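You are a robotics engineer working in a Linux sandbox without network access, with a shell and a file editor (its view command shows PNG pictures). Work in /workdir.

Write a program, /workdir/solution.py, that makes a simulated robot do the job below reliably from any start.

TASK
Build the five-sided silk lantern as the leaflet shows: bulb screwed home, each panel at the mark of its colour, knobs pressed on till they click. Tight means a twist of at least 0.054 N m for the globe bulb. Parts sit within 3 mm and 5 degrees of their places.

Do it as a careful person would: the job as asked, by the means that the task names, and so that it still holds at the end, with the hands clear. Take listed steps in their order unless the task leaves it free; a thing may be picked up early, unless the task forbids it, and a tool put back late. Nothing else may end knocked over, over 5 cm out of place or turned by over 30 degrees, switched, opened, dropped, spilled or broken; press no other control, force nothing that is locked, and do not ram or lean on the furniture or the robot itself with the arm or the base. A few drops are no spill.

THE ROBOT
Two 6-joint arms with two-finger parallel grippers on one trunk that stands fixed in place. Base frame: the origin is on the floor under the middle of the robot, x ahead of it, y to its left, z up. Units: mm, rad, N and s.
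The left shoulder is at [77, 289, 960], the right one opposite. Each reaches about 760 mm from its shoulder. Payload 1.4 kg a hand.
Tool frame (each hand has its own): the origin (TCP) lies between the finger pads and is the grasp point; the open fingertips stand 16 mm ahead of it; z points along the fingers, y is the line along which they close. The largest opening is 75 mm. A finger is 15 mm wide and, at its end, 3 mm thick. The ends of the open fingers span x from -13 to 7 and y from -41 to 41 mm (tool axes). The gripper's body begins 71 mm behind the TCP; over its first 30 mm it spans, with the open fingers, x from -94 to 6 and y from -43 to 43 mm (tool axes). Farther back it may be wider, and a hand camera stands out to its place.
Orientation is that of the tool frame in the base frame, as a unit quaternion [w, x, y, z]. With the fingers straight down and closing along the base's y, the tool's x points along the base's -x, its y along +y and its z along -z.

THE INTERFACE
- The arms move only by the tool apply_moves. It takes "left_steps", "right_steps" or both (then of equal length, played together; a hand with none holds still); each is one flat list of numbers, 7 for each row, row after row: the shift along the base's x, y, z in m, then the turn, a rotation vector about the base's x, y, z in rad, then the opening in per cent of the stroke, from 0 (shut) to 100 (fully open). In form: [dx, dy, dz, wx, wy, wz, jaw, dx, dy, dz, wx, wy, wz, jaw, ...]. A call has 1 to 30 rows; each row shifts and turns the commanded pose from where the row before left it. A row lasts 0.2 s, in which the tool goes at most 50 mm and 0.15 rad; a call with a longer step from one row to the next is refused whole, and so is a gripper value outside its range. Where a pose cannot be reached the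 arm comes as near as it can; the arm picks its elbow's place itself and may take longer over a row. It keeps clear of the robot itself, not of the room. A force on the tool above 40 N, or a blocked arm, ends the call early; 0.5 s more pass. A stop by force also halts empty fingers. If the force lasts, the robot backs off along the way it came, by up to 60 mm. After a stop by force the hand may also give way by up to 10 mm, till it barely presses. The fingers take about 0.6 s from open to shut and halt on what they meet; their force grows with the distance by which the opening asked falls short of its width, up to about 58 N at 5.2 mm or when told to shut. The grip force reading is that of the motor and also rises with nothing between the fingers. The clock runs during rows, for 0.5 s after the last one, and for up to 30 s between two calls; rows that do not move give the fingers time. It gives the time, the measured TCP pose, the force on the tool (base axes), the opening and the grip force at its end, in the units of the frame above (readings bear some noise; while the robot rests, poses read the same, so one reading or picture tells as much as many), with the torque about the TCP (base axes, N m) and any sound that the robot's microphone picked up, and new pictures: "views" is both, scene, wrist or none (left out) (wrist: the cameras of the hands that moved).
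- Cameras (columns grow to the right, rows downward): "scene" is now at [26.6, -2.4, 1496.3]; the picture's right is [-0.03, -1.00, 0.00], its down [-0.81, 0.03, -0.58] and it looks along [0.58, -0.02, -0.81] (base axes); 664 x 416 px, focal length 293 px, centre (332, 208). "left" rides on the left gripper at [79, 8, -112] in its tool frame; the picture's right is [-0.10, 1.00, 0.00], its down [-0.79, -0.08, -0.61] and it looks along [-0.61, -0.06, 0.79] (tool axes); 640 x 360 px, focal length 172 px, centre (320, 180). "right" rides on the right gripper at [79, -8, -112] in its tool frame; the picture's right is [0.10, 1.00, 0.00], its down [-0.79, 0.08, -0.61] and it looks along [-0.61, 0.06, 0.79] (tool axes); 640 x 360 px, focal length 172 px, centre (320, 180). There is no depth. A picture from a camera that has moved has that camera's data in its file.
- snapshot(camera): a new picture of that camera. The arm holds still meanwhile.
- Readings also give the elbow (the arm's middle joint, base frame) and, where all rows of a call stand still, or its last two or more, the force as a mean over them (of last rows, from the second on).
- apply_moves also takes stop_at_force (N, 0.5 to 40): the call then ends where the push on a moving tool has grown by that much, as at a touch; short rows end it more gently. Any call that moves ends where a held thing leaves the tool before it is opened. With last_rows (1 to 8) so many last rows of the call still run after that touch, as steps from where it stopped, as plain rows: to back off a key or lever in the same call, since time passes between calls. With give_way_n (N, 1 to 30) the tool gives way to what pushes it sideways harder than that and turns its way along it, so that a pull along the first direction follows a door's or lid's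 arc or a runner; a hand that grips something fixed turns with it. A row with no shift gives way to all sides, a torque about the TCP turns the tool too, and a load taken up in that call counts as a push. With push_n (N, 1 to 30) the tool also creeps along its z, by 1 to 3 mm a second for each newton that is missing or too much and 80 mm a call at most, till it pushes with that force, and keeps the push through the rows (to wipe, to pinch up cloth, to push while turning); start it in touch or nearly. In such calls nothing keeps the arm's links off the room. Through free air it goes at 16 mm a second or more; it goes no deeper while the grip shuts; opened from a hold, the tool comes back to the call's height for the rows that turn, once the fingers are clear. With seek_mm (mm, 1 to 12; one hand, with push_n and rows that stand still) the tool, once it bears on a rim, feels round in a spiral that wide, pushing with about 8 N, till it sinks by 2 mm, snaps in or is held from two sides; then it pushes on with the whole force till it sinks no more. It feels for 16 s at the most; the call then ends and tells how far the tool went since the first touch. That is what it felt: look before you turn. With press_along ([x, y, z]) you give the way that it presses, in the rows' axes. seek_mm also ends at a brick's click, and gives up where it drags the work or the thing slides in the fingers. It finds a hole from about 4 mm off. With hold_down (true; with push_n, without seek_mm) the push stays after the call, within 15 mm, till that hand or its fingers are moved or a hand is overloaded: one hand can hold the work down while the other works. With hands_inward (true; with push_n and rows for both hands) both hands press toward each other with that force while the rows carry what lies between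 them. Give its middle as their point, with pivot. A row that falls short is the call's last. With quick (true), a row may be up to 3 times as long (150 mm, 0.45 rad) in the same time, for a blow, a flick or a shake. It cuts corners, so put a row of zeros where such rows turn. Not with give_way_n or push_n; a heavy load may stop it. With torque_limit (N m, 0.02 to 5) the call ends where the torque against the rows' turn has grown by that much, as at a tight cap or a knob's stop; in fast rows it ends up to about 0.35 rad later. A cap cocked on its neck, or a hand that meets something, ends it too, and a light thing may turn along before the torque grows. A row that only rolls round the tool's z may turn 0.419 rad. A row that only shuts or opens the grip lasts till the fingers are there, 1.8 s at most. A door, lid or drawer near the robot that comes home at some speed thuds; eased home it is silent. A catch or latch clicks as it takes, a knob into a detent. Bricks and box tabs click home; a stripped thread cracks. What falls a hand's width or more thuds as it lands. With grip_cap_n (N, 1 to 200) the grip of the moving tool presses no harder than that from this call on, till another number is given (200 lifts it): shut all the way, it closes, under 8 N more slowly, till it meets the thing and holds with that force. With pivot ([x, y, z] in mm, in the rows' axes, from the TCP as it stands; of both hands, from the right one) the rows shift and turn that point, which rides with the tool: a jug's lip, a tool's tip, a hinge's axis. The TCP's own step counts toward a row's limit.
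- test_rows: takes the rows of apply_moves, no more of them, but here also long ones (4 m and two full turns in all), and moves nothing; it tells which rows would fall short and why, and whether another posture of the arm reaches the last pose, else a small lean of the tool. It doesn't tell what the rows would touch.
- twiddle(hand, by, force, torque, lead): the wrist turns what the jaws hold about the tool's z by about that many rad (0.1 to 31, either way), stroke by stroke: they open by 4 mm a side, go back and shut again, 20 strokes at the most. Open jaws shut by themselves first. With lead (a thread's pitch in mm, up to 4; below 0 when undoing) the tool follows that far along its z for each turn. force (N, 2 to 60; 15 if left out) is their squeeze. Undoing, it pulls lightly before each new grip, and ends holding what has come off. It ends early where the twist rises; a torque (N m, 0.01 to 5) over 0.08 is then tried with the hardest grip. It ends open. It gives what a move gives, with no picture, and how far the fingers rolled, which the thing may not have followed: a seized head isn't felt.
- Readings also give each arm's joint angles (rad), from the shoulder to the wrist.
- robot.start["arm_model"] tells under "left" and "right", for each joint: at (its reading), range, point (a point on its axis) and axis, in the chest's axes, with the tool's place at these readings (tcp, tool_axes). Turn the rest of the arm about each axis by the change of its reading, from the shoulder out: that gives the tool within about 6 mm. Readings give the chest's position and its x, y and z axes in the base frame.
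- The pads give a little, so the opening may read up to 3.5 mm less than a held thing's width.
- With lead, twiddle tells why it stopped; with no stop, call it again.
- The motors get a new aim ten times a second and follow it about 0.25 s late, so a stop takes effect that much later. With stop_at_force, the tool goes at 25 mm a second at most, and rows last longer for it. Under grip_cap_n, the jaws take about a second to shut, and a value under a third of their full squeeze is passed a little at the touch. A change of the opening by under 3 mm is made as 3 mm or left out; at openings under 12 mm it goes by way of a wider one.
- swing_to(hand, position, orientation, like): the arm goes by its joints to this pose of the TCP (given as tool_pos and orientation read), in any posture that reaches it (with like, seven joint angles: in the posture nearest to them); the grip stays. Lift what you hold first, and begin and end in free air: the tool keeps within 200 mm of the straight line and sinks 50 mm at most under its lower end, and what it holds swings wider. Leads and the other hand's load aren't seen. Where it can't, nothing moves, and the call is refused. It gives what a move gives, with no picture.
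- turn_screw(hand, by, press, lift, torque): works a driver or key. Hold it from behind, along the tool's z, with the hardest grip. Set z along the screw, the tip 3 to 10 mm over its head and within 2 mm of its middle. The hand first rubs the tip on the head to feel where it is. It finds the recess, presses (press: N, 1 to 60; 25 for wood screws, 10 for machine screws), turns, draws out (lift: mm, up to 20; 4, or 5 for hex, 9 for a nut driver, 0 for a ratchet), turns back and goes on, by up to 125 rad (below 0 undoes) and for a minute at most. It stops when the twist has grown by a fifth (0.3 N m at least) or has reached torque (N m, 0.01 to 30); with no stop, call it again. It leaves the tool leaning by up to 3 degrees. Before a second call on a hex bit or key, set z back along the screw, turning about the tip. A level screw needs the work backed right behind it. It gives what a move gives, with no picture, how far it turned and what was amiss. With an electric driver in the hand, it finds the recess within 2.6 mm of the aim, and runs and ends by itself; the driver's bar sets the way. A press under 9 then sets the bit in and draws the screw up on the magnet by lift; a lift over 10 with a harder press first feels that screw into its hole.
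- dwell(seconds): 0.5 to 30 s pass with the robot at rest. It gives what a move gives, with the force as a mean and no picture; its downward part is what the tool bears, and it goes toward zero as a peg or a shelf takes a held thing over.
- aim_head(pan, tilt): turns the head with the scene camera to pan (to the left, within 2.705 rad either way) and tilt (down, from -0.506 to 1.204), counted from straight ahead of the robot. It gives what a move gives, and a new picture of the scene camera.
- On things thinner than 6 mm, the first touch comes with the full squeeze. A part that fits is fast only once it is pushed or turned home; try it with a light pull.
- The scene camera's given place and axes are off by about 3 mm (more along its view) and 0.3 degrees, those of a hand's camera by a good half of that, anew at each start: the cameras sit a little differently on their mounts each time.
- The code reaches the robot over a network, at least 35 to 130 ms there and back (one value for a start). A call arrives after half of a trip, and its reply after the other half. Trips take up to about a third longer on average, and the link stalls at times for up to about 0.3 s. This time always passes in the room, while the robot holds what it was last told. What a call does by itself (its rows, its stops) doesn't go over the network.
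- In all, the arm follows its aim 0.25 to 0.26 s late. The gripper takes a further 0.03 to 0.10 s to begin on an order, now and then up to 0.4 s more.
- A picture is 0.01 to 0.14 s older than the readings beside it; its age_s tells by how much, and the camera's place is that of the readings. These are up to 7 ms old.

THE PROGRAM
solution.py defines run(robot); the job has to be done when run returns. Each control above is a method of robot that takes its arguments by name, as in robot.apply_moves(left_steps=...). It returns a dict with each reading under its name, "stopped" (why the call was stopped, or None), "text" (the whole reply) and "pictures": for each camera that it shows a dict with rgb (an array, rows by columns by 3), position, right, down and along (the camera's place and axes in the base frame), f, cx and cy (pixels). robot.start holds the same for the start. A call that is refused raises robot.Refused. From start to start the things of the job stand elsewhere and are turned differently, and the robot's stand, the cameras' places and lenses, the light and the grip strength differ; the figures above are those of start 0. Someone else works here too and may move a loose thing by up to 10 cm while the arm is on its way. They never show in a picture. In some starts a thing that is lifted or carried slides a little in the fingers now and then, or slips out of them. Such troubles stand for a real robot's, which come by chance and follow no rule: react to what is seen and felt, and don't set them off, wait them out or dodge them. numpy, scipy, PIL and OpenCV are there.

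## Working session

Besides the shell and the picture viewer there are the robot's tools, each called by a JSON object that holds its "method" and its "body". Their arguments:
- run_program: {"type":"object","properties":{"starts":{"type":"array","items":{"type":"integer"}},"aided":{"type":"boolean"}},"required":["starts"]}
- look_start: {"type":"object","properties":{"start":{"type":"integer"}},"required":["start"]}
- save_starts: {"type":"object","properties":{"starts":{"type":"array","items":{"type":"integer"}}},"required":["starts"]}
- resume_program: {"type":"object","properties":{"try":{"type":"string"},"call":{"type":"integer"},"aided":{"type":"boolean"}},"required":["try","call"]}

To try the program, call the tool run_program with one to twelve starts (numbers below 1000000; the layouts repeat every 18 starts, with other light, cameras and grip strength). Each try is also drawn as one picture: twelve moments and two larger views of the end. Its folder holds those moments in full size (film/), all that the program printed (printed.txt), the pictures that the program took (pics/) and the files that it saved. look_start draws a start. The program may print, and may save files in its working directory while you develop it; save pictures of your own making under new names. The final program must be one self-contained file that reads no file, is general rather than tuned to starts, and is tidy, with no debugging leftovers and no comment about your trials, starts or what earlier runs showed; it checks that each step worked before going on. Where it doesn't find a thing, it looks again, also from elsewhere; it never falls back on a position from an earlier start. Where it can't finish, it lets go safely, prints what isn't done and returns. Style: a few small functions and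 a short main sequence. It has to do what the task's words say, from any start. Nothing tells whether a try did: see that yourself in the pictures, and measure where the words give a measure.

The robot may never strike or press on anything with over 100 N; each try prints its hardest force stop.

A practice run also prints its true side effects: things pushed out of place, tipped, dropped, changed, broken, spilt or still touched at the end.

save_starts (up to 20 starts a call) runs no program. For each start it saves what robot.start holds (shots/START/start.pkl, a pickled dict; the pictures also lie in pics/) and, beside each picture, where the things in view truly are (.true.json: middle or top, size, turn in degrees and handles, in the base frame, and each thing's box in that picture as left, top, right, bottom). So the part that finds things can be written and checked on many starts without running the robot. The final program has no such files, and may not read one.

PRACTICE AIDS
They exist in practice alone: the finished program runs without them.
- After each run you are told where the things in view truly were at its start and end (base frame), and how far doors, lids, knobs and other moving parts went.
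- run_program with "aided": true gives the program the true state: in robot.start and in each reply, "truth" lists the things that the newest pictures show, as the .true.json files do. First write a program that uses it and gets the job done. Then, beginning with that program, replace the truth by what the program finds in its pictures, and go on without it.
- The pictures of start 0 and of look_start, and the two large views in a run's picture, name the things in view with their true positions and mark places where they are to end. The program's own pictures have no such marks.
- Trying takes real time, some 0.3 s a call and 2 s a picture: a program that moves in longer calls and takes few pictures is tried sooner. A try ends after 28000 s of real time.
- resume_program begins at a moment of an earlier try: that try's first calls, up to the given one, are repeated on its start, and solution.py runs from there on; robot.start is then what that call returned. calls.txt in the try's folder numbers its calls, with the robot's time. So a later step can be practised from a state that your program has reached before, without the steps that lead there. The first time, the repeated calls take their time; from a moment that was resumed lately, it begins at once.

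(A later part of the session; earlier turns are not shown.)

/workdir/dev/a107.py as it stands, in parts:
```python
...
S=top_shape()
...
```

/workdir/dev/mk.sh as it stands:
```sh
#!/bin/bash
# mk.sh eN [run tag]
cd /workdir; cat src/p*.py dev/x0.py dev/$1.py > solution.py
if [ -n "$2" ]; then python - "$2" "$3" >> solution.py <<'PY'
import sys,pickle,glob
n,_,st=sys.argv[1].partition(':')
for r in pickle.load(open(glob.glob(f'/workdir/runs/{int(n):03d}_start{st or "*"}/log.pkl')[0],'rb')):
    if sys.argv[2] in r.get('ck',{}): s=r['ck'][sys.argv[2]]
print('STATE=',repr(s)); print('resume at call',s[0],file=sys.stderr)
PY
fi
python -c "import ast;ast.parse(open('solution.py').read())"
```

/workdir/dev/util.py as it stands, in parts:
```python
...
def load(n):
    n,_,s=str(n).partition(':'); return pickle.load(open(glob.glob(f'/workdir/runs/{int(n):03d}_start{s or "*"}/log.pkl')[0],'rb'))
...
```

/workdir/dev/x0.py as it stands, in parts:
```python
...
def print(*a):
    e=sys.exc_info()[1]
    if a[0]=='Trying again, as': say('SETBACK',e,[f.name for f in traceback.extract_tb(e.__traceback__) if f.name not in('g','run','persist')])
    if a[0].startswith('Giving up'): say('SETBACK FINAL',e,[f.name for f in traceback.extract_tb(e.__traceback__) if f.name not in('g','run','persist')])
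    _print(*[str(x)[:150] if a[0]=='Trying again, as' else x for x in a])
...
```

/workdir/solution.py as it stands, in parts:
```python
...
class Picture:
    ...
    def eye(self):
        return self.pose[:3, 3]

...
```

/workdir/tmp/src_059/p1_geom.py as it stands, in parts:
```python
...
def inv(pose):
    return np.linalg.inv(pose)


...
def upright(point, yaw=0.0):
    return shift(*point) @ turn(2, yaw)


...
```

```bash
cd /workdir; ls runs | sed 's/_.*//' | uniq -c | tail -24 | tr '\n' ' '; echo; for f in runs/0[45]*/say.txt; do grep -H -B1 "held thing left\|slipped out" $f | cut -c1-170; done | grep -v "^--" | head -120
```

```text
      4 038       4 039       6 040       6 041       6 042       1 043      12 044       8 045       1 046       1 047       8 048       3 049       4 050       3 051       8 052      12 053      12 054       4 055       4 056       4 057      12 058      12 059      12 060      12 061 
runs/040_start10/say.txt-517     l held ring 231/0.86 [0.3 -0.2 -0.7 0.1 0.2 0.1] 
runs/040_start10/say.txt:518   [apply_moves] stopped in row 5 (left hand): the held thing left the tool; the commanded pose is now the measured one stopped in row 5 (left
runs/040_start10/say.txt:518 SETBACK the left arm was stopped: stopped in row 5 (left hand): the held thing left the tool; the commanded pose is now the measured one ['se
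runs/042_start5/say.txt-565     l held knob 34/0.81 [-0.4 0.1 0.0 -0.0 -0.0 0.0] 
runs/042_start5/say.txt:566   [apply_moves] stopped in row 11 (left hand): the held thing left the tool; the commanded pose is now the measured one heard: thud stopped in
runs/042_start5/say.txt:566 SETBACK the left arm was stopped: stopped in row 11 (left hand): the held thing left the tool; the commanded pose is now the measured one ['se
runs/045_start14/say.txt-646     r held knob 29/0.69 [0.0 0.3 -0.0 -0.0 -0.0 -0.0] 
runs/045_start14/say.txt:647   [apply_moves] stopped in row 6 (right hand): the held thing left the tool; the commanded pose is now the measured one heard: thud stopped i
runs/045_start14/say.txt:647 SETBACK the right arm was stopped: stopped in row 6 (right hand): the held thing left the tool; the commanded pose is now the measured one ['
runs/045_start16/say.txt-304   gripped 21.5 [-0.4 0.0 -1.2 -0.0 -0.2 0.0] F [-1.1 0.3 0.6]
runs/045_start16/say.txt:305   [apply_moves] stopped in row 6 (right hand): the held thing left the tool; the commanded pose is now the measured one stopped in row 6 (rig
runs/045_start16/say.txt:305 SETBACK the right arm was stopped: stopped in row 6 (right hand): the held thing left the tool; the commanded pose is now the measured one ['
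runs/048_start29/say.txt-511   gripped 34.0 [-0.3 0.0 1.2 0.0 0.0 -0.0] F [0.3 1.4 3.3]
runs/048_start29/say.txt:512   [apply_moves] stopped in row 5 (right hand): the held thing left the tool; the commanded pose is now the measured one stopped in row 5 (rig
runs/048_start29/say.txt:512 SETBACK the right arm was stopped: stopped in row 5 (right hand): the held thing left the tool; the commanded pose is now the measured one ['
runs/048_start29/say.txt-699     r held knob 33/0.88 [2.4 0.0 0.0 0.0 0.0 -0.0] 
runs/048_start29/say.txt:700   [apply_moves] stopped in row 7 (right hand): the held thing left the tool; the commanded pose is now the measured one heard: thud stopped i
runs/048_start29/say.txt:700 SETBACK the right arm was stopped: stopped in row 7 (right hand): the held thing left the tool; the commanded pose is now the measured one ['
runs/052_start48/say.txt-740     l held knob 31/0.90 [-0.2 -0.1 -0.0 0.0 -0.0 -0.0] 
runs/052_start48/say.txt:741   [apply_moves] stopped in row 10 (left hand): the held thing left the tool; the commanded pose is now the measured one heard: thud stopped i
runs/052_start48/say.txt:741 SETBACK the left arm was stopped: stopped in row 10 (left hand): the held thing left the tool; the commanded pose is now the measured one ['s
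runs/052_start48/say.txt-778     l held knob 31/0.88 [-0.1 0.3 0.0 -0.0 -0.0 -0.0] 
runs/052_start48/say.txt:779   [apply_moves] stopped in row 11 (left hand): the held thing left the tool; the commanded pose is now the measured one stopped in row 11 (le
runs/052_start48/say.txt:779 SETBACK the left arm was stopped: stopped in row 11 (left hand): the held thing left the tool; the commanded pose is now the measured one ['s
runs/052_start50/say.txt-494     l held ring 273/0.91 [0.1 -0.3 -0.1 -0.1 -0.0 0.1] 
runs/052_start50/say.txt:495   [apply_moves] stopped in row 5 (left hand): the held thing left the tool; the commanded pose is now the measured one stopped in row 5 (left
runs/052_start50/say.txt:495 SETBACK the left arm was stopped: stopped in row 5 (left hand): the held thing left the tool; the commanded pose is now the measured one ['se
runs/052_start50/say.txt-640     r held knob 31/0.84 [0.1 0.0 0.0 -0.0 0.0 0.0] 
runs/052_start50/say.txt:641   [apply_moves] stopped in row 7 (right hand): the held thing left the tool; the commanded pose is now the measured one heard: thud stopped i
runs/052_start50/say.txt:641 SETBACK the right arm was stopped: stopped in row 7 (right hand): the held thing left the tool; the commanded pose is now the measured one ['
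runs/054_start72/say.txt-27     r see base 120/0.37 [12.2 4.8 -3.8 0.4 2.4 25.5] 
runs/054_start72/say.txt:28   [apply_moves] stopped in row 7 (right hand): the held thing left the tool; the commanded pose is now the measured one stopped in row 7 (righ
runs/054_start72/say.txt:28 SETBACK the right arm was stopped: stopped in row 7 (right hand): the held thing left the tool; the commanded pose is now the measured one ['p
runs/054_start72/say.txt-48     r see base 281/0.85 [-1.8 -1.1 -1.2 -0.3 1.6 -0.7] 
runs/054_start72/say.txt:49   [apply_moves] stopped in row 8 (right hand): the held thing left the tool; the commanded pose is now the measured one stopped in row 8 (righ
runs/054_start72/say.txt:49 SETBACK the right arm was stopped: stopped in row 8 (right hand): the held thing left the tool; the commanded pose is now the measured one ['p
runs/054_start72/say.txt-65     r see base 283/0.85 [-4.8 4.2 1.2 0.1 2.0 13.5] 
runs/054_start72/say.txt:66   [apply_moves] stopped in row 11 (right hand): the held thing left the tool; the commanded pose is now the measured one stopped in row 11 (ri
runs/054_start72/say.txt:66 SETBACK the right arm was stopped: stopped in row 11 (right hand): the held thing left the tool; the commanded pose is now the measured one ['
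runs/054_start72/say.txt-89     r see base 310/0.95 [1.9 -1.0 0.8 0.1 2.4 -10.3] 
runs/054_start72/say.txt:90   [apply_moves] stopped in row 11 (right hand): the held thing left the tool; the commanded pose is now the measured one stopped in row 11 (ri
runs/054_start72/say.txt:90 SETBACK the right arm was stopped: stopped in row 11 (right hand): the held thing left the tool; the commanded pose is now the measured one ['
runs/054_start84/say.txt-286   gripped 21.5 [0.2 -0.0 0.4 -0.0 0.1 0.0] F [0.1 -0.3 2.2]
runs/054_start84/say.txt:287   [apply_moves] stopped in row 6 (right hand): the held thing left the tool; the commanded pose is now the measured one stopped in row 6 (rig
runs/054_start84/say.txt:287 SETBACK the right arm was stopped: stopped in row 6 (right hand): the held thing left the tool; the commanded pose is now the measured one ['
runs/057_start2/say.txt-153    aimed [-1.1 -1.6 20.1 -0.2 -0.0 -0.1] F [-0.6 -2.0 -0.8] o 21.6
runs/057_start2/say.txt:158   [apply_moves] stopped in row 2 (right hand): the held thing left the tool; the commanded pose is now the measured one stopped in row 2 (righ
runs/057_start2/say.txt:158 SETBACK the right arm was stopped: stopped in row 2 (right hand): the held thing left the tool; the commanded pose is now the measured one ['s
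runs/058_start108/say.txt-27     r see base 271/0.80 [0.6 -1.2 -1.3 -0.3 0.5 -1.2] 
runs/058_start108/say.txt:28   [apply_moves] stopped in row 8 (right hand): the held thing left the tool; the commanded pose is now the measured one stopped in row 8 (rig
runs/058_start108/say.txt:28 SETBACK the right arm was stopped: stopped in row 8 (right hand): the held thing left the tool; the commanded pose is now the measured one ['
runs/058_start108/say.txt-42     r see base 159/0.49 [-1.5 -2.5 -0.0 -2.0 -0.3 -17.2] 
runs/058_start108/say.txt:43   [apply_moves] stopped in row 11 (right hand): the held thing left the tool; the commanded pose is now the measured one stopped in row 11 (r
runs/058_start108/say.txt:43 SETBACK the right arm was stopped: stopped in row 11 (right hand): the held thing left the tool; the commanded pose is now the measured one [
runs/058_start108/say.txt-52     r see base 240/0.71 [-0.2 -0.1 0.1 0.5 0.1 0.1] 
runs/058_start108/say.txt:59   [apply_moves] stopped in row 17 (right hand): the held thing left the tool; the commanded pose is now the measured one stopped in row 17 (r
runs/058_start108/say.txt:59 SETBACK the right arm was stopped: stopped in row 17 (right hand): the held thing left the tool; the commanded pose is now the measured one [
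runs/058_start91/say.txt-611     r held knob 27/0.78 [0.7 -0.2 0.0 0.0 -0.0 0.0] 
runs/058_start91/say.txt:612   [apply_moves] stopped in row 7 (right hand): the held thing left the tool; the commanded pose is now the measured one heard: thud stopped i
runs/058_start91/say.txt:612 SETBACK the right arm was stopped: stopped in row 7 (right hand): the held thing left the tool; the commanded pose is now the measured one ['
runs/058_start93/say.txt-718   gripped 17.4 [-1.4 0.0 5.7 0.0 0.0 0.0] F [-0.4 -1.9 2.4]
runs/058_start93/say.txt:719   [apply_moves] stopped in row 5 (right hand): the held thing left the tool; the commanded pose is now the measured one stopped in row 5 (rig
runs/058_start93/say.txt:719 SETBACK the right arm was stopped: stopped in row 5 (right hand): the held thing left the tool; the commanded pose is now the measured one ['
runs/059_start110/say.txt-194   gripped 21.7 [-0.1 -0.0 1.1 0.0 -0.0 0.0] F [0.1 -0.1 1.5]
runs/059_start110/say.txt:195   [apply_moves] stopped in row 6 (right hand): the held thing left the tool; the commanded pose is now the measured one stopped in row 6 (ri
runs/059_start110/say.txt:195 SETBACK the right arm was stopped: stopped in row 6 (right hand): the held thing left the tool; the commanded pose is now the measured one [
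runs/059_start122/say.txt-491     l held ring 262/0.87 [0.5 -0.5 0.2 0.0 -0.1 0.2] 
runs/059_start122/say.txt:492   [apply_moves] stopped in row 6 (left hand): the held thing left the tool; the commanded pose is now the measured one stopped in row 6 (lef
runs/059_start122/say.txt:492 SETBACK the left arm was stopped: stopped in row 6 (left hand): the held thing left the tool; the commanded pose is now the measured one ['s
runs/059_start122/say.txt-563     l held knob 34/0.85 [0.5 0.0 0.0 -0.0 0.0 0.0] 
runs/059_start122/say.txt:564   [apply_moves] stopped in row 8 (left hand): the held thing left the tool; the commanded pose is now the measured one heard: thud stopped i
runs/059_start122/say.txt:564 SETBACK the left arm was stopped: stopped in row 8 (left hand): the held thing left the tool; the commanded pose is now the measured one ['s
```

```bash
cd /workdir; for s in 060_start200 060_start206 061_start212 061_start300 061_start304; do echo $s; grep -v "snapshot$\|apply_moves$" runs/$s/calls.txt | tail -n +4| tr '\n' ';'; echo; done; cat dev/x0.py dev/e20.py; cat src/p2_vision.py
```

```text
060_start200
535 872.7 s swing_to;536 873.4 s swing_to;
060_start206
662 1059.9 s swing_to;665 1064.2 s swing_to;
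061_start212
750 1185.5 s swing_to;751 1186.3 s swing_to;780 1246.7 s aim_head;866 1398.8 s swing_to;869 1402.9 s swing_to;874 1421.9 s aim_head;875 1423.9 s aim_head;883 1470.2 s aim_head;884 1472.3 s aim_head;901 1551.6 s aim_head;902 1553.7 s aim_head;921 1626.8 s aim_head;922 1628.8 s aim_head;
061_start300
108 220.9 s aim_head;673 1107.8 s swing_to;676 1112.1 s swing_to;680 1122.8 s aim_head;
061_start304
87 190.2 s swing_to;88 191.0 s swing_to;
# ---- experiment helpers
import sys,pickle,io,base64,zlib,time,traceback
np.set_printoptions(precision=1,suppress=True,linewidth=200)
LOG=[]; CUR={}
DEG=np.array([1,1,1,57.3,57.3,57.3])
def fmt(v): return '['+' '.join('%.1f'%x for x in v)+']'
TXT=[]
def say(*a,loud=False):
    TXT.append(' '.join(map(str,(CUR['robot'].n,*a))))
    if loud: print(TXT[-1][:200] if 'Traceback' not in TXT[-1] else TXT[-1])
class Rec:
    """robot wrapper that logs"""
    def __init__(s,robot): s._r=robot; s.start=robot.start; s.Refused=robot.Refused; s.n=0; s.truth=robot.start.get('truth'); LOG.append(dict(robot.start,call='start',n=0)); CUR['robot']=s
    def __getattr__(s,k):
        f=getattr(s._r,k)
        def g(**kw):
            r=f(**kw); s.n+=1
            if r.get('truth'): s.truth=r['truth']
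            e=dict(r,call=k,n=s.n,kw={a:b for a,b in kw.items() if 'steps' not in a})
            e['pictures']={c:dict(p,rgb=cv2.imencode('.png',np.asarray(p['rgb'],np.uint8))[1]) for c,p in r['pictures'].items()}
            LOG.append(e)
            extra=[l for l in r['text'].split('\n') if l and not l.startswith(('time','left_','right_','chest','head','left joints','right joints','stops so far'))]
            if r.get('stopped') or (extra and k not in('snapshot','aim_head')): say('  [%s]'%k,r.get('stopped') or '',*extra,loud=True)
            return r
        return g
def things(T,name): return [t for t in T or [] if name in t['name']]
def truth_base(t): return upright(t['centre'],rad(t['yaw']+90))@shift(-10.13,0,-30)
def save(): pickle.dump(LOG,open('log.pkl','wb')); open('say.txt','w').write('\n'.join(TXT)+'\n')
def guard(f):
    def run(robot):
        try: f(Rec(robot))
        except Setback as e: say('SETBACK',e,[f.name for f in traceback.extract_tb(e.__traceback__) if f.name not in('g','run')],loud=True)
        except Exception: say(traceback.format_exc()[-1000:],loud=True)
        finally: save()
    return run
_locate=locate; _fi=Fit.__init__
def _fi2(s,*a,**k): _fi(s,*a,**k); CUR.setdefault('fits',[]).append(s); del CUR['fits'][:-8]
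Fit.__init__=_fi2
def locate(pic,oth,shape,expected,cov,*a,**k):
    f=_locate(pic,oth,shape,expected,cov,*a,**k); CUR['fit']=(f,[(pic,oth)],shape,expected); CUR['cov']=cov; return f
_pi=Picture.__init__
def _pi2(s,data):
    _pi(s,data); s.entry=next((r for r in reversed(LOG) if r['pictures']),None)
Picture.__init__=_pi2
def _logfit(tag,own=None):
    f,views,shape,E=CUR['fit']; names={id(v):k for k,v in _named().items()}
    for pic,oth in views:
        e=pic.entry
        e.setdefault('fits',[]).append((tag,pic.pixels(shape.outline(f.pose,pic.eye,oth)[0]),pic.pixels(shape.outline(E,pic.eye,oth)[0]))); e['cam']=pic.pose.copy()
        e.setdefault('refit',[]).append(dict(tag=tag,members=[(names.get(id(m)),at) for m,at in getattr(shape,'members',[(shape,np.eye(4))])],E=E,cov=CUR['cov'],others=[o.astype(np.float32) for o in oth],cam=pic.pose.copy(),pose=f.pose,share=f.share,count=f.count,mates=[p.entry['n'] for p,_ in views]))
    d=twist_to(E,f.pose) if own is None else twist_to(inv(own)@E,inv(own)@f.pose)
    say('   ',tag,'%d/%.2f'%(f.count,f.share),fmt(d*DEG),'' if f.good else 'BAD')
_see,_held=Room.see,Room.see_held
def see(s,arm,thing,*a,**k):
    r=_see(s,arm,thing,*a,**k); _logfit(arm.name[0]+' see '+thing.name); return r
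def see_held(s,arm,looker,*a,**k):
    CUR['fits']=[]; r=_held(s,arm,looker,*a,**k)
    if r: CUR['fit']=(min(CUR['fits'],key=lambda f:np.abs(f.pose-arm.pose@arm.hold).sum()),*CUR['fit'][1:])
    _logfit(looker.name[0]+' held '+arm.held.name,arm.pose); return r
Room.see,Room.see_held=see,see_held
def wrap(name,before=None,after=None,owner=None):
    f=getattr(owner,name) if owner else globals()[name]
    def g(*a,**k):
        if before: before(*a,**k)
        r=f(*a,**k)
        if after: after(r,*a,**k)
        return r
    setattr(owner,name,g) if owner else globals().__setitem__(name,g)
lean=lambda P: round(math.degrees(math.acos(np.clip(-P[2,2],-1,1))))
wrap('take',lambda room,part,m: say('HOLDING' if m.arm.held else 'TAKE',part.name,m.arm.name,'cost %.1f'%m.cost,'lean',lean(m.start@m.grasp),lean(m.end@m.grasp),fmt(m.start[:3,3])),lambda r,room,part,m: say('  gripped',m.arm.opening,fmt(twist_to(inv(m.grasp),m.arm.hold)*DEG),'F',fmt(m.arm.force)))
def relp(arm,seat,tag):
    t=twist_to(np.eye(4),inv(seat)@arm.pose@arm.hold)*DEG; say('  ',tag,fmt(t),'F',fmt(seat[:3,:3].T@arm.force),'o',arm.opening); return t[2]
wrap('enter',lambda room,arm,host,at,*a: CUR.__setitem__('seat',lambda: host.pose@at))
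def _rel(tag): return lambda r,arm,*a,**k: relp(arm,CUR['seat'](),tag) if arm.held and CUR.get('seat') is not None else None
wrap('glide',None,_rel('glide'),Arm); wrap('stir',None,_rel('STIR'),Arm); wrap('bear',None,_rel('bear'),Arm); wrap('dip',None,_rel('dip'),Arm); wrap('settle',None,_rel('settle'),Arm)
wrap('let_go',lambda *a,**k: CUR.__setitem__('seat',None))
_follow=Arm.follow
def follow(s,postures,push=0.0,**k):
    q0,a0=s.q,s.aim
    try: _follow(s,postures,push,**k)
    finally: LOG[-1]['follow']=dict(arm=s.name,q0=q0,aim0=a0,goal=np.array(postures),aim=s.aim,q=s.q,push=push,force=s.force,held=s.held and s.held.name)
Arm.follow=follow
def _named():
    out={k:v for k,v in globals().items() if isinstance(v,(Shape,Kind))}
    for k,v in list(globals().items()):
        if isinstance(v,dict) and k.isupper() and k!='CUR': out.update({(k,c):s for c,s in v.items() if isinstance(s,Shape)})
    return out
def checkpoint(room,tag):
    names={id(v):k for k,v in _named().items()}; names[id(room.robot)]='robot'
    if LOG[-1]['call']=='snapshot': room.left.read(room.robot.dwell(seconds=0.5))
    class P(pickle.Pickler):
        def persistent_id(s,o):
            if isinstance(o,type) and o.__name__ in globals() and globals()[o.__name__] is o and o.__module__==Room.__module__: return ('class',o.__name__)
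            if isinstance(o,dict) and 'pictures' in o: return 'reply'
            if isinstance(o,Picture): return 'none'
            return names.get(id(o))
    buf=io.BytesIO(); P(buf).dump(room); LOG[-1].setdefault('ck',{})[tag]=(room.robot.n,base64.b85encode(zlib.compress(buf.getvalue()))); say('CHECKPOINT',tag)
def restore(robot):
    named=_named(); named.update(robot=robot,reply=robot.start,none=None)
    class U(pickle.Unpickler):
        def persistent_load(s,k): return globals()[k[1]] if k[0]=='class' else named[k]
    robot.n=STATE[0]; LOG[0]['n']=robot.n
    return U(io.BytesIO(zlib.decompress(base64.b85decode(STATE[1])))).load()
def report(room,key):
    T=room.robot.truth; b=things(T,'base')
    if not b: return
    B=truth_base(b[0])
    say('   truth',*['%s %s y%d t%s;'%(t['name'].split()[0 if 'panel' in t['name'] else -1],fmt(place(inv(B),np.array(t['centre']))),wrapped(t['yaw']-b[0]['yaw']-90,360),t.get('tilt')) for t in things(T,key) if np.linalg.norm(np.array(t['centre'][:2])-B[:2,3])<110])

_print=print
def print(*a):
    e=sys.exc_info()[1]
    if a[0]=='Trying again, as': say('SETBACK',e,[f.name for f in traceback.extract_tb(e.__traceback__) if f.name not in('g','run','persist')])
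    if a[0].startswith('Giving up'): say('SETBACK FINAL',e,[f.name for f in traceback.extract_tb(e.__traceback__) if f.name not in('g','run','persist')])
    _print(*[str(x)[:150] if a[0]=='Trying again, as' else x for x in a])
_travel=Room.travel
def travel(s,arm,pose,jaw=None):
    try: _travel(s,arm,pose,jaw)
    except Setback as e:
        if 'no way' in str(e): g=arm.posture(pose); say('NOWAY',fmt(arm.q*57.3),fmt(g*57.3),'leeway %.2f'%leeway(g),fmt(s.clearance(arm,np.array([arm.q,g]),arm.opening,place(arm.hold,arm.held.shape.filling()) if arm.held else ())))
        raise
Room.travel=travel
wrap('look_on',None,lambda r,room,arm: say('  witness at',fmt(place(inv(arm.held.pose)@arm.other.pose,arm.other.mount[:3,3])),'lean',lean(arm.other.pose)))
wrap('calibrate',None,lambda r,arm: say('  calibrate',arm.name,CUR['fit'][0].count,'%.2f'%CUR['fit'][0].share,fmt(twist_to(np.eye(4),inv(arm.pose)@CUR['fit'][0].pose)*DEG)),Arm)
wrap('feel_table',lambda arm: CUR.__setitem__('z',arm.offsets[8]),lambda r,arm: say('  table felt dz %.1f'%(arm.offsets[8]-CUR['z']),'F',fmt(arm.force)))
wrap('spot',None,lambda r,room,thing,pic: say('  spot',thing.name,fmt(r.pose[:3,3]),'%.2f'%r.clarity))
def _after(r,room,f):
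    if f.__name__.startswith(('set','screw','place')): report(room,f.__name__.split('_')[1])
    checkpoint(room,'s%d'%CUR.setdefault('k',0)); CUR['k']+=1
    if f is place_base: say('  slid off by',fmt(twist_to(CUR['goal'],room.base.pose)*DEG),fmt(panel_costs(room,room.base.pose)))
    if f in (get_bearings,read_colours): say(room.marks,[p.name for p in room.panels])
    if f is stand_down: say('ALL DONE' if all(k.seated for k in room.knobs) else 'STOOD DOWN')
wrap('screwing_plan',None,lambda r,room: say('  screw',r[0].name,*r[1:]))
wrap('work_place',None,lambda r,room: (CUR.__setitem__('goal',r),say('  work place',fmt(r[:3,3]),fmt(twist_to(room.base.pose,r)*DEG),fmt(panel_costs(room,r)))))
wrap('size_up',lambda room,b: CUR.__setitem__('b',b.pose),lambda r,room,b: say('  size_up',fmt(twist_to(CUR['b'],b.pose)*DEG)))
wrap('take_aim',None,lambda r,room,arm,*a,**k: relp(arm,CUR['seat'](),'aimed') if CUR.get('seat') else None)
wrap('persist',None,_after)
run=guard(run)
# ---------------------------------------------------------------- pictures

# Hue and its spread (degrees), then the ranges of saturation and brightness, all from log(RGB).
MATERIALS = {
    "wood": (61, 11, 0.27, 1.1, 3.7, 9.0),
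    "walnut": (50, 13, 0.3, 1.4, 2.4, 4.3),
    "brass": (74, 10, 0.75, 9.0, 2.8, 9.0),
    "gold": (71, 12, 0.23, 9.0, 2.6, 9.0),
    "white": (0, 999, -1.0, 0.26, 4.85, 9.0),
    "ivory": (65, 18, -1.0, 0.36, 3.9, 9.0),
    "any": (0, 999, -1.0, 9.0, 0.0, 9.0),
    "black": (0, 999, -1.0, 1.2, 0.0, 4.45),
    "red": (30, 11, 0.6, 9.0, 2.6, 9.0),
    "yellow": (82, 8, 0.6, 9.0, 3.3, 9.0),
    "green": (135, 22, 0.3, 9.0, 2.6, 9.0),
    "blue": (255, 18, 0.35, 9.0, 2.4, 9.0),
    "purple": (303, 18, 0.35, 9.0, 2.4, 9.0),
}
COLOURS = ("red", "yellow", "green", "blue", "purple")
BLENDS = {"silk": dict.fromkeys(COLOURS, 1.0), "glass": {"white": 1.0, "ivory": 0.45},
          "pine": {"wood": 1.0, "walnut": 0.6}, "polish": {"brass": 1.0, "gold": 0.6}}
LAYER = {name: k for k, name in enumerate([*MATERIALS, *BLENDS])}


def within(value, low, high, soft):
    return np.clip(np.minimum(value - low, high - value) / soft + 0.5, 0, 1)


def tones(rgb):
    r, g, b = np.moveaxis(np.log(rgb + 8), -1, 0)
    warm, sunny = r - g, (r + g - 2 * b) / math.sqrt(3)
    return np.degrees(np.arctan2(sunny, warm)), np.hypot(warm, sunny), (r + g + b) / 3


class Picture:
    """A camera picture with its pose and, for each material, a map of how much a pixel looks like it."""

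    def __init__(self, data):
        self.rgb = np.asarray(data["rgb"], np.float32)
        self.focal, self.centre = data["f"], np.array([data["cx"], data["cy"]]) - 0.5
        self.pose = shift(*data["position"])
        self.pose[:3, :3] = Rotation.from_matrix(np.c_[data["right"], data["down"], data["along"]]).as_matrix()
        hue, saturation, brightness = tones(cv2.GaussianBlur(self.rgb, (0, 0), 0.5))
        maps = [np.exp(-0.5 * (wrapped(hue - h, 360) / width) ** 2) * within(saturation, s0, s1, 0.16)
                * within(brightness, b0, b1, 0.8) for h, width, s0, s1, b0, b1 in MATERIALS.values()]
        maps += [np.max([share * maps[LAYER[name]] for name, share in blend.items()], 0) for blend in BLENDS.values()]
        self.maps = np.array(maps, np.float32)
        self.maps[:, [0, -1]] = self.maps[:, :, [0, -1]] = 0

    @property
    def eye(self):
        return self.pose[:3, 3]

    def pixels(self, points):
        local = (points - self.eye) @ self.pose[:3, :3]
        return local[..., :2] / np.maximum(local[..., 2:], 1.0) * self.focal + self.centre

    def contains(self, pixels):
        return np.all((pixels > 3) & (pixels < np.array(self.rgb.shape[1::-1]) - 4), -1)

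    def likeness(self, layer, pixels):
        height, width = self.maps.shape[1:]
        u, v = np.moveaxis(pixels + 0.5, -1, 0)
        return self.maps[layer, v.clip(0, height - 1).astype(int), u.clip(0, width - 1).astype(int)]

    def outward(self, points, tangents):
        """Pixels of edge points, and the edges' normals there, pointing away from the material."""
        pixels = self.pixels(points)
        course = unit(self.pixels(points + 0.1 * tangents) - pixels)
        return pixels, np.stack([-course[..., 1], course[..., 0]], -1)

    def find_edges(self, pixels, normals, layers, reach):
        """Offsets along the normals to the nearest steps out of each material, their quality and their lighting."""
        steps = np.arange(-reach - 2, reach + 2.01, 0.5)
        line = pixels[:, None] + steps[:, None] * normals[:, None]
        beside = (normals[:, ::-1] * [0.7, -0.7])[:, None]
        profile = sum(cv2.remap(self.rgb, (line + k * beside).astype(np.float32), None, cv2.INTER_CUBIC,
                                borderMode=cv2.BORDER_REPLICATE) for k in (-1, 0, 1)) / 3
        like = self.likeness(layers[:, None], line)
        slope = np.linalg.norm(profile[:, 2:] - profile[:, :-2], axis=2)
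        before, peak, after = slope[:, 1:-3], slope[:, 2:-2], slope[:, 3:-1]
        quality = ((peak >= before) & (peak >= after) & (peak > 5)) * peak / (peak + 15) \
            * like[:, :-6] * (1.25 - like[:, 6:]) * np.exp(-0.5 * (steps[3:-3] / reach) ** 2)
        rows, best = np.arange(len(pixels)), quality.argmax(1)
        a, b, c = before[rows, best], peak[rows, best], after[rows, best]
        offsets = steps[3:-3][best] + 0.25 * (a - c) / np.minimum(a - 2 * b + c, -1e-6)
        return offsets, quality[rows, best], np.interp(profile.max((1, 2)), (25, 50), (0.15, 1))


# ---------------------------------------------------------------- shapes, and fitting them to pictures

# How far from its expected place an edge is sought in each round of a fit, in pixels.
REACHES, WIDE_REACHES = (5, 4, 3, 2, 1.5), (8, 6, 4, 3, 2, 1.5)


def hidden(points, eye, solids):
    """Which points have a convex solid between them and the eye."""
    mask = np.zeros(len(points), bool)
    for planes in solids:
        start = points @ planes[:, :3].T + planes[:, 3]
        rate = (eye - points) @ planes[:, :3].T
        cross = -start / np.where(np.abs(rate) < 1e-9, 1e-9, rate)
        enter = np.where(rate <= -1e-9, cross, 0).max(1)
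        mask |= np.maximum(enter, 0) < np.where(rate > -1e-9, cross, 1).min(1)
    return mask


class Shape:
    """The edges that a thing shows, each with its material on the left, and the convex bodies that it is made of.

    A plain thing is of one material throughout, so that only its silhouette shows."""

    def __init__(self, plain=False):
        self.plain, self.edges, self.cones, self.balls, self.bodies, self.corners = plain, [], [], [], [], []

    def face(self, corners, material, step=3.0, cut_out=False, sides=None):
        """A flat face, counter-clockwise from outside; cut_out makes it a patch within that material."""
        corners = np.asarray(corners, float)
        normal = unit(np.cross(corners - corners.mean(0), np.roll(corners, -1, 0) - corners.mean(0)).sum(0))
        for k in range(len(corners)) if sides is None else sides:
            a, b = corners[k], corners[(k + 1) % len(corners)]
            for part in np.linspace(0, 1, max(1, round(np.linalg.norm(b - a) / step)) + 2)[1:-1]:
                self.edges.append([*(a + part * (b - a)), *unit(a - b if cut_out else b - a), LAYER[material],
                                   self.plain, *normal])
        return self

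    def prism(self, outline, height, material, step=3.0):
        low, high = np.asarray(outline, float), np.asarray(outline) + height * UP
        for k in range(len(low)):
            self.face([low[k - 1], low[k], high[k], high[k - 1]], material, step)
        return self.face(high, material, step).face(low[::-1], material, step).body(np.r_[low, high])

    def rim(self, z, radius, material, count=24):
        """The lower end of a cylinder's wall."""
        for x, y, _ in polygon(count, 1.0):
            self.edges.append([radius * x, radius * y, z, -y, x, 0, LAYER[material], self.plain, x, y, 0])
        return self

    def cone(self, low, high, material, step=3.0):
        """A wall turned about z, between two (height, radius) pairs."""
        slope = (high[1] - low[1]) / (high[0] - low[0])
        for z, r in np.linspace(low, high, round((high[0] - low[0]) / step) + 3)[1:-1]:
            self.cones.append([z, r, slope, LAYER[material]])
        return self.turned(low, high)

    def ball(self, z, radius, material):
        self.balls.append((z * UP, radius, LAYER[material]))
        return self.turned(*[(z + radius * math.sin(a), radius * math.cos(a)) for a in np.linspace(-1.3, 1.3, 5)])

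    def turned(self, *profile):
        return self.body(np.vstack([polygon(10, r, z) for z, r in profile]))

    def body(self, corners):
        self.bodies.append(np.unique(ConvexHull(corners).equations.round(5), axis=0))
        self.corners.extend(corners)
        return self

    def solids(self, pose, grow=0.0):
        """The bodies, each as its bounding planes."""
        back = inv(pose)
        return [planes @ back - [0, 0, 0, grow] for planes in self.bodies]

    def distance(self, pose, points):
        """How far the points are from the bodies at the least."""
        local = place(inv(pose), points)
        found = np.maximum(local - np.max(self.corners, 0), np.min(self.corners, 0) - local).max(-1)
        close = found < 70
        found[close] = np.maximum(found[close], np.min(
            [(local[close] @ planes[:, :3].T + planes[:, 3]).max(-1) for planes in self.bodies], 0))
        return found

    def filling(self):
        """Points about a finger's width apart that fill the bodies."""
        spans = zip(np.min(self.corners, 0), np.max(self.corners, 0))
        points = box_corners(*[np.linspace(a, b, int((b - a) / 14) + 2) for a, b in spans])
        return np.r_[points[self.distance(np.eye(4), points) < 4], self.corners[::3]]

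    def outline(self, pose, eye, others=()):
        """Points, tangents and materials of the edges that can be seen from the eye."""
        local = place(inv(pose), eye)
        edges, parts = np.reshape(self.edges, (-1, 11)), [np.zeros((0, 7))]
        edges = edges[(unit(local - edges[:, :3]) * edges[:, 8:]).sum(1) > 0.1 * (1 - edges[:, 7]), :8]
        z, r, slope, layer = np.reshape(self.cones, (-1, 4)).T
        cosine = (r + slope * (local[2] - z)) / math.hypot(*local[:2])
        for angle in heading(local) + np.arccos(cosine.clip(-1, 1)) * [[-1], [1]]:
            normals = np.c_[np.cos(angle), np.sin(angle), -slope]
            points = np.c_[r[:, None] * normals[:, :2], z]
            parts.append(np.c_[points, unit(np.cross(local - points, normals)), layer][np.abs(cosine) < 1])
        for centre, radius, layer in self.balls:
            sine = min(radius / np.linalg.norm(local - centre), 1.0)
            normals = place(along(local - centre), polygon(round(9 * radius ** 0.5), math.sqrt(1 - sine ** 2), sine))
            points = centre + radius * normals
            parts.append(np.c_[points, unit(np.cross(local - points, normals)), np.full(len(points), layer)])
        found = np.r_[edges, np.insert(np.vstack(parts), 7, self.plain, 1)]
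        points, tangents = place(pose, found[:, :3]), found[:, 3:6] @ pose[:3, :3].T
        behind = points + 200 * found[:, 7:] * unit(points - eye)
        seen = ~hidden(behind, eye, self.solids(pose, -0.2)) & ~hidden(points, eye, others)
        return points[seen], tangents[seen], found[seen, 6].astype(int)


class Group:
    """Shapes that are fast to each other, each given with its pose in the group's frame."""

    def __init__(self, *members):
        self.members = list(members)

    def solids(self, pose, grow=0.0):
        return [solid for shape, at in self.members for solid in shape.solids(pose @ at, grow)]

    def distance(self, pose, points):
        return np.min([shape.distance(pose @ at, points) for shape, at in self.members], 0)

    def outline(self, pose, eye, others=()):
        solids = [shape.solids(pose @ at, -0.3) for shape, at in self.members]
        parts = [shape.outline(pose @ at, eye, sum(solids[:k] + solids[k + 1:], list(others)))
                 for k, (shape, at) in enumerate(self.members)]
        return tuple(map(np.concatenate, zip(*parts)))


def scores(picture, outline, origin, twists, gaps):
    """How well an outline parts its materials from the rest, when nudged by each twist; gaps are in pixels."""
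    points, tangents, layers = (values[::len(outline[0]) // 100 + 1] for values in outline)
    points = points + twists[:, None, :3] + np.cross(twists[:, None, 3:], points - origin)
    pixels, normals = picture.outward(points, tangents)
    normals *= np.resize(gaps, len(layers))[:, None]
    parted = picture.likeness(layers, pixels - normals) - picture.likeness(layers, pixels + normals)
    return parted.sum(1) / max(len(layers), 8)


def narrow(picture, others, shape, expected, covariance, random):
    """Draw poses from the covariance, and then ever closer round those that suit the picture best."""
    root, mean, scatter = np.linalg.cholesky(covariance), np.zeros(6), 1.3 * np.eye(6)
    outline = shape.outline(expected, picture.eye, others)
    size = picture.focal / np.linalg.norm(picture.eye - expected[:3, 3])
    for widest in np.clip(size * np.array([9, 7, 5, 3, 2]), 2.5, 16):
        draws = mean + random.normal(size=(800, 6)) @ scatter.T
        merit = scores(picture, outline, expected[:3, 3], draws @ root.T, np.geomspace(2, widest, 3))
        best = draws[np.argsort(0.003 * (draws ** 2).sum(1) - merit)[:20]]
        mean, scatter = best[:8].mean(0), np.linalg.cholesky(np.cov(best.T) + 0.1 * scatter @ scatter.T)
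    return nudged(expected, root @ best[0])


def locate(picture, others, shape, expected, covariance, enough=0.85, tries=6):
    """The best of some fits that start from the expected pose and from different searches."""
    random, task = np.random.default_rng(0), (picture, others, shape, expected, covariance)
    fits = [Fit(*task, reaches=WIDE_REACHES)]
    while len(fits) <= tries and not any(fit.share > enough for fit in fits):
        fits.append(Fit(*task, narrow(*task, random)))
    return max(fits, key=lambda fit: fit.count * fit.share)


def scan(picture, shape, cells, step, allowed=None):
    """The poses that suit the picture best, one for each cell: a pose that is shifted over a square of 100 mm."""
    ticks = np.arange(-50, 50, step)
    twists = np.c_[box_corners(ticks, ticks, [0]), np.zeros((len(ticks) ** 2, 3))]
    found = []
    for cell in cells:
        free = twists[allowed(cell, twists[:, :3])] if allowed else twists
        if len(free):
            merit = scores(picture, shape.outline(cell, picture.eye), cell[:3, 3], free, (1.5, 0.4 * step))
            found.append((merit.max(), nudged(cell, free[merit.argmax()])))
    return [pose for _, pose in sorted(found, key=lambda pair: -pair[0])]


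def spread(sigmas, about=np.eye(4), thing=None):
    """Covariance of a thing's twist from standard deviations (mm and degrees) along and about a frame's axes."""
    root = np.kron(np.eye(2), about[:3, :3]) * np.r_[sigmas[:3], np.radians(sigmas[3:])]
    if thing is not None:
        root[:3] += np.cross(root[3:].T, thing[:3, 3] - about[:3, 3]).T
    return root @ root.T


class Fit:
    """A shape's pose fitted to the edges in a picture, held near an expected pose; other solids may hide it in part.

    Glare and blur make all edges seem to lie a little in or out, which is a seventh unknown (in pixels)."""
    EDGE_NOISE, EDGE_BIAS = 0.5, 0.3

    def __init__(self, picture, others, shape, expected, covariance, start=None, reaches=REACHES):
        self.pose = expected if start is None else start
        prior = np.linalg.inv(block_diag(covariance, self.EDGE_BIAS ** 2))
        for reach in reaches:
            rows, gaps, quality, light = self.measure(picture, others, shape, reach)
            step, off = np.zeros(7), np.r_[twist_to(self.pose, expected), 0]
            for _ in range(5):
                misfit = gaps - rows @ step
                weights = (quality > 0.08) / (1 + (misfit / (0.3 * reach)) ** 2) ** 2 / self.EDGE_NOISE ** 2
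                information = rows.T * weights @ rows + prior
                step = np.linalg.solve(information, rows.T @ (weights * gaps) + prior @ off)
            self.pose = nudged(self.pose, step[:6])
        self.covariance = np.linalg.inv(information)[:6, :6]
        self.information = np.linalg.inv(self.covariance) - prior[:6, :6]
        agree = (quality > 0.08) & (np.abs(misfit) < 0.6)
        self.count, self.share = agree.sum(), agree.sum() / max(np.maximum(light, agree).sum(), 14)
        self.good = self.share > (0.33 if self.count > 80 else 0.4)

    def measure(self, picture, others, shape, reach):
        points, tangents, layers = shape.outline(self.pose, picture.eye, others)
        pixels, normals = picture.outward(points, tangents)
        keep = picture.contains(pixels)
        if not keep.any():
            return np.zeros((0, 7)), *np.zeros((3, 0))
        points, pixels, normals = points[keep], pixels[keep], normals[keep]
        depth = (points - picture.eye) @ picture.pose[:3, 2]
        pull = np.c_[normals * picture.focal, -((pixels - picture.centre) * normals).sum(1)] / depth[:, None]
        pull = pull @ picture.pose[:3, :3].T
        rows = np.c_[pull, np.cross(points - self.pose[:3, 3], pull), np.ones(len(pull))]
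        return (rows, *picture.find_edges(pixels, normals, layers[keep], reach))
```

```bash
cd /workdir; cat src/p1_geom.py | sed -n 20,181p; python - <<'E'
import json,numpy as np,sys
sys.path.insert(0,'.')
import solution as S
np.set_printoptions(precision=1,suppress=True)
def cam(f):
    d=json.load(open(f)); P=np.eye(4); P[:3,:3]=np.c_[d['right'],d['down'],d['along']]; P[:3,3]=d['position']; return P
M=np.eye(4); M[:3,:3]=[[0.0979,-0.7871,-0.609],[0.9952,0.0775,0.0599],[0,-0.6119,0.7909]]; M[:3,3]=[78.5,-7.09,-111.7]
Pn=S.upright((316,-267,746),np.radians(10))
for n in (354,356,360,375,378,382):
    T=S.inv(Pn)@cam(f'runs/061_start303/pics/{n}_right.json')@np.linalg.inv(M); print(n,T[:3,3],np.round(T[:3,2],2))
E
sed -n 296,322p runs/061_start303/calls.txt | tr '\n' ';'
```

```text
# ---------------------------------------------------------------- geometry (mm, rad, 4x4 poses)

rad = math.radians
FIFTH = 2 * math.pi / 5
UP = np.array([0.0, 0.0, 1.0])


def shift(x=0.0, y=0.0, z=0.0):
    pose = np.eye(4)
    pose[:3, 3] = x, y, z
    return pose


def turn(axis, angle):
    """Turn about x, y or z (0, 1, 2); an array of angles gives an array of poses."""
    i, j = (axis + 1) % 3, (axis + 2) % 3
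    pose = np.tile(np.eye(4), np.shape(angle) + (1, 1))
    pose[..., i, i] = pose[..., j, j] = np.cos(angle)
    pose[..., j, i] = np.sin(angle)
    pose[..., i, j] = -np.sin(angle)
    return pose


def inv(pose):
    return np.linalg.inv(pose)


def place(pose, points):
    return np.asarray(points) @ np.swapaxes(pose[..., :3, :3], -1, -2) + (
        pose[..., None, :3, 3] if np.ndim(points) > 1 else pose[..., :3, 3])


def nudged(pose, twist):
    """The pose shifted by twist[:3] and turned about its own origin by twist[3:], in outer axes."""
    out = pose.copy()
    out[:3, :3] = Rotation.from_rotvec(twist[3:]).as_matrix() @ pose[:3, :3]
    out[:3, 3] += twist[:3]
    return out


def twist_to(a, b):
    return np.r_[b[:3, 3] - a[:3, 3], Rotation.from_matrix(b[:3, :3] @ a[:3, :3].T).as_rotvec()]


def near(a, b, distance, degrees):
    return np.all(np.linalg.norm(twist_to(a, b).reshape(2, 3), axis=1) < [distance, rad(degrees)])


def raised(pose, height):
    return shift(z=height) @ pose


def unit(v):
    return v / np.maximum(np.linalg.norm(v, axis=-1, keepdims=True), 1e-9)


def heading(v):
    return math.atan2(v[1], v[0])


def wrapped(angle, period=2 * math.pi):
    return (angle + period / 2) % period - period / 2


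def upright(point, yaw=0.0):
    return shift(*point) @ turn(2, yaw)


def set_down(pose):
    """The pose made level, on the table."""
    return upright((*pose[:2, 3], TABLE), heading(pose[:3, 0]))


def spins(count):
    return turn(2, 2 * math.pi * np.arange(count) / count)


def along(direction):
    """A turn that takes z to the direction by the shortest way."""
    azimuth = heading(direction)
    return turn(2, azimuth) @ turn(1, math.atan2(math.hypot(*direction[:2]), direction[2])) @ turn(2, -azimuth)


def polygon(count, radius, z=0.0):
    angles = 2 * math.pi * np.arange(count) / count
    return np.c_[radius * np.cos(angles), radius * np.sin(angles), np.full(count, z)]


def rectangle(xs, ys, z=0.0):
    return np.array([[xs[0], ys[0], z], [xs[1], ys[0], z], [xs[1], ys[1], z], [xs[0], ys[1], z]], float)


def box_corners(xs, ys, zs):
    return np.array(list(itertools.product(xs, ys, zs)), float)


# ---------------------------------------------------------------- arm kinematics

JOINTS = [0, 1, 3, 4, 5, 6]
LIMITS = np.array([[-2.58, -1.53, 0.45, -1.535, 0.04, -2.059], [3.01, 2.05, 3.05, 1.535, 3.1, 2.059]])
UPPER_ARM, FOREARM, WRIST_DROP = 264.0, (245.0, 60.0), 74.0
TOOL = turn(1, math.pi) @ shift(44.0, 0.0, 166.3)


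def hand_pose(point, yaw, lean=0.0):
    """Tool pose with the fingers down and the camera behind; lean tips the fingers towards yaw."""
    return upright(point, yaw) @ turn(1, math.pi - lean)


def hand_poses(point, yaws, leans):
    """The tool poses for all pairs of these yaws and leans, in degrees."""
    return hand_pose(point, *np.radians(list(itertools.product(yaws, leans))).T)


def shoulder(side):
    return np.array([60.0, 300.0 * side, 960.0])


def links(side, q):
    """Frames of the six joints and of the tool; side is +1 for left, and q may be an array of postures."""
    q = np.moveaxis(np.asarray(q), -1, 0)
    steps = [shift(*shoulder(side)) @ turn(2, -side * q[0]),
             shift(x=20) @ turn(1, q[1]),
             shift(z=UPPER_ARM) @ turn(1, q[2] - math.pi / 2),
             shift(FOREARM[0], 0, FOREARM[1]) @ turn(1, q[3] - math.pi / 2),
             shift(z=-WRIST_DROP) @ turn(0, side * (q[4] - math.pi / 2)),
             turn(2, side * q[5]), TOOL]
    return list(itertools.accumulate(steps, np.matmul))


def forward(side, q):
    return links(side, q)[-1]


def jacobian(side, q):
    *frames, tool = links(side, q)
    axes = [f[:3, k] * s for f, k, s in zip(frames, (2, 1, 1, 1, 0, 2), (-side, 1, 1, 1, side, side))]
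    return np.array([np.r_[np.cross(a, tool[:3, 3] - f[:3, 3]), a] for a, f in zip(axes, frames)]).T


def inverse(side, pose):
    """Joint angles for a tool pose (or an array of them); the arm is stretched where it is too far."""
    wrist = pose @ inv(TOOL)
    x, y, z = np.moveaxis(wrist[..., :3, 3] - shoulder(side), -1, 0)
    azimuth = np.arctan2(y, x)
    m = turn(2, -azimuth) @ wrist
    pitch = np.arctan2(m[..., 0, 2], m[..., 2, 2])
    out, up = np.hypot(x, y) - 20 + WRIST_DROP * np.sin(pitch), z + WRIST_DROP * np.cos(pitch)
    fore = math.hypot(*FOREARM)
    bend = np.arccos(np.clip((out ** 2 + up ** 2 - UPPER_ARM ** 2 - fore ** 2) / (2 * UPPER_ARM * fore), -1, 1))
    q2 = np.arctan2(out, up) - np.arctan2(fore * np.sin(bend), UPPER_ARM + fore * np.cos(bend))
    q3 = bend + heading(FOREARM)
    return np.stack([-side * azimuth, q2, q3, pitch + math.pi - q2 - q3,
                     math.pi / 2 - side * np.arcsin(np.clip(m[..., 1, 2], -1, 1)),
                     side * np.arctan2(m[..., 1, 0], m[..., 1, 1])], -1)


def leeway(q):
    """How far the posture is from the nearest joint limit."""
    return np.minimum(q - LIMITS[0], LIMITS[1] - q).min(-1)


354 [-11.6  -2.6 147. ] [ 0.2  0.  -1. ]
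356 [-17.2   3.3 143.3] [ 0.1 -0.  -1. ]
360 [-13.2   2.8 122.7] [ 0.1 -0.  -1. ]
375 [-21.6   3.  143.1] [ 0.1  0.  -1. ]
378 [-15.9   2.8 142.8] [ 0.1 -0.  -1. ]
382 [-12.4   4.1 124.1] [ 0.1 -0.  -1. ]
296 534.4 s apply_moves;297 536.2 s apply_moves;298 538.8 s apply_moves;299 542.1 s apply_moves;300 542.2 s snapshot;301 544.5 s apply_moves;302 546.1 s apply_moves;303 546.1 s snapshot;304 548.5 s apply_moves;305 549.9 s apply_moves;306 551.2 s apply_moves;307 553.3 s apply_moves;308 555.3 s apply_moves;309 557.2 s apply_moves;310 558.6 s apply_moves;311 560.4 s apply_moves;312 562.1 s apply_moves;313 563.9 s apply_moves;314 565.7 s apply_moves;315 565.7 s snapshot;316 570.9 s apply_moves;317 571.1 s snapshot;318 573.2 s apply_moves;319 573.3 s snapshot;320 575.3 s apply_moves;321 576.3 s apply_moves;322 577.3 s apply_moves;
```

```bash
cd /workdir/dev; ./mk.sh e20
```

```text
(no output)
```

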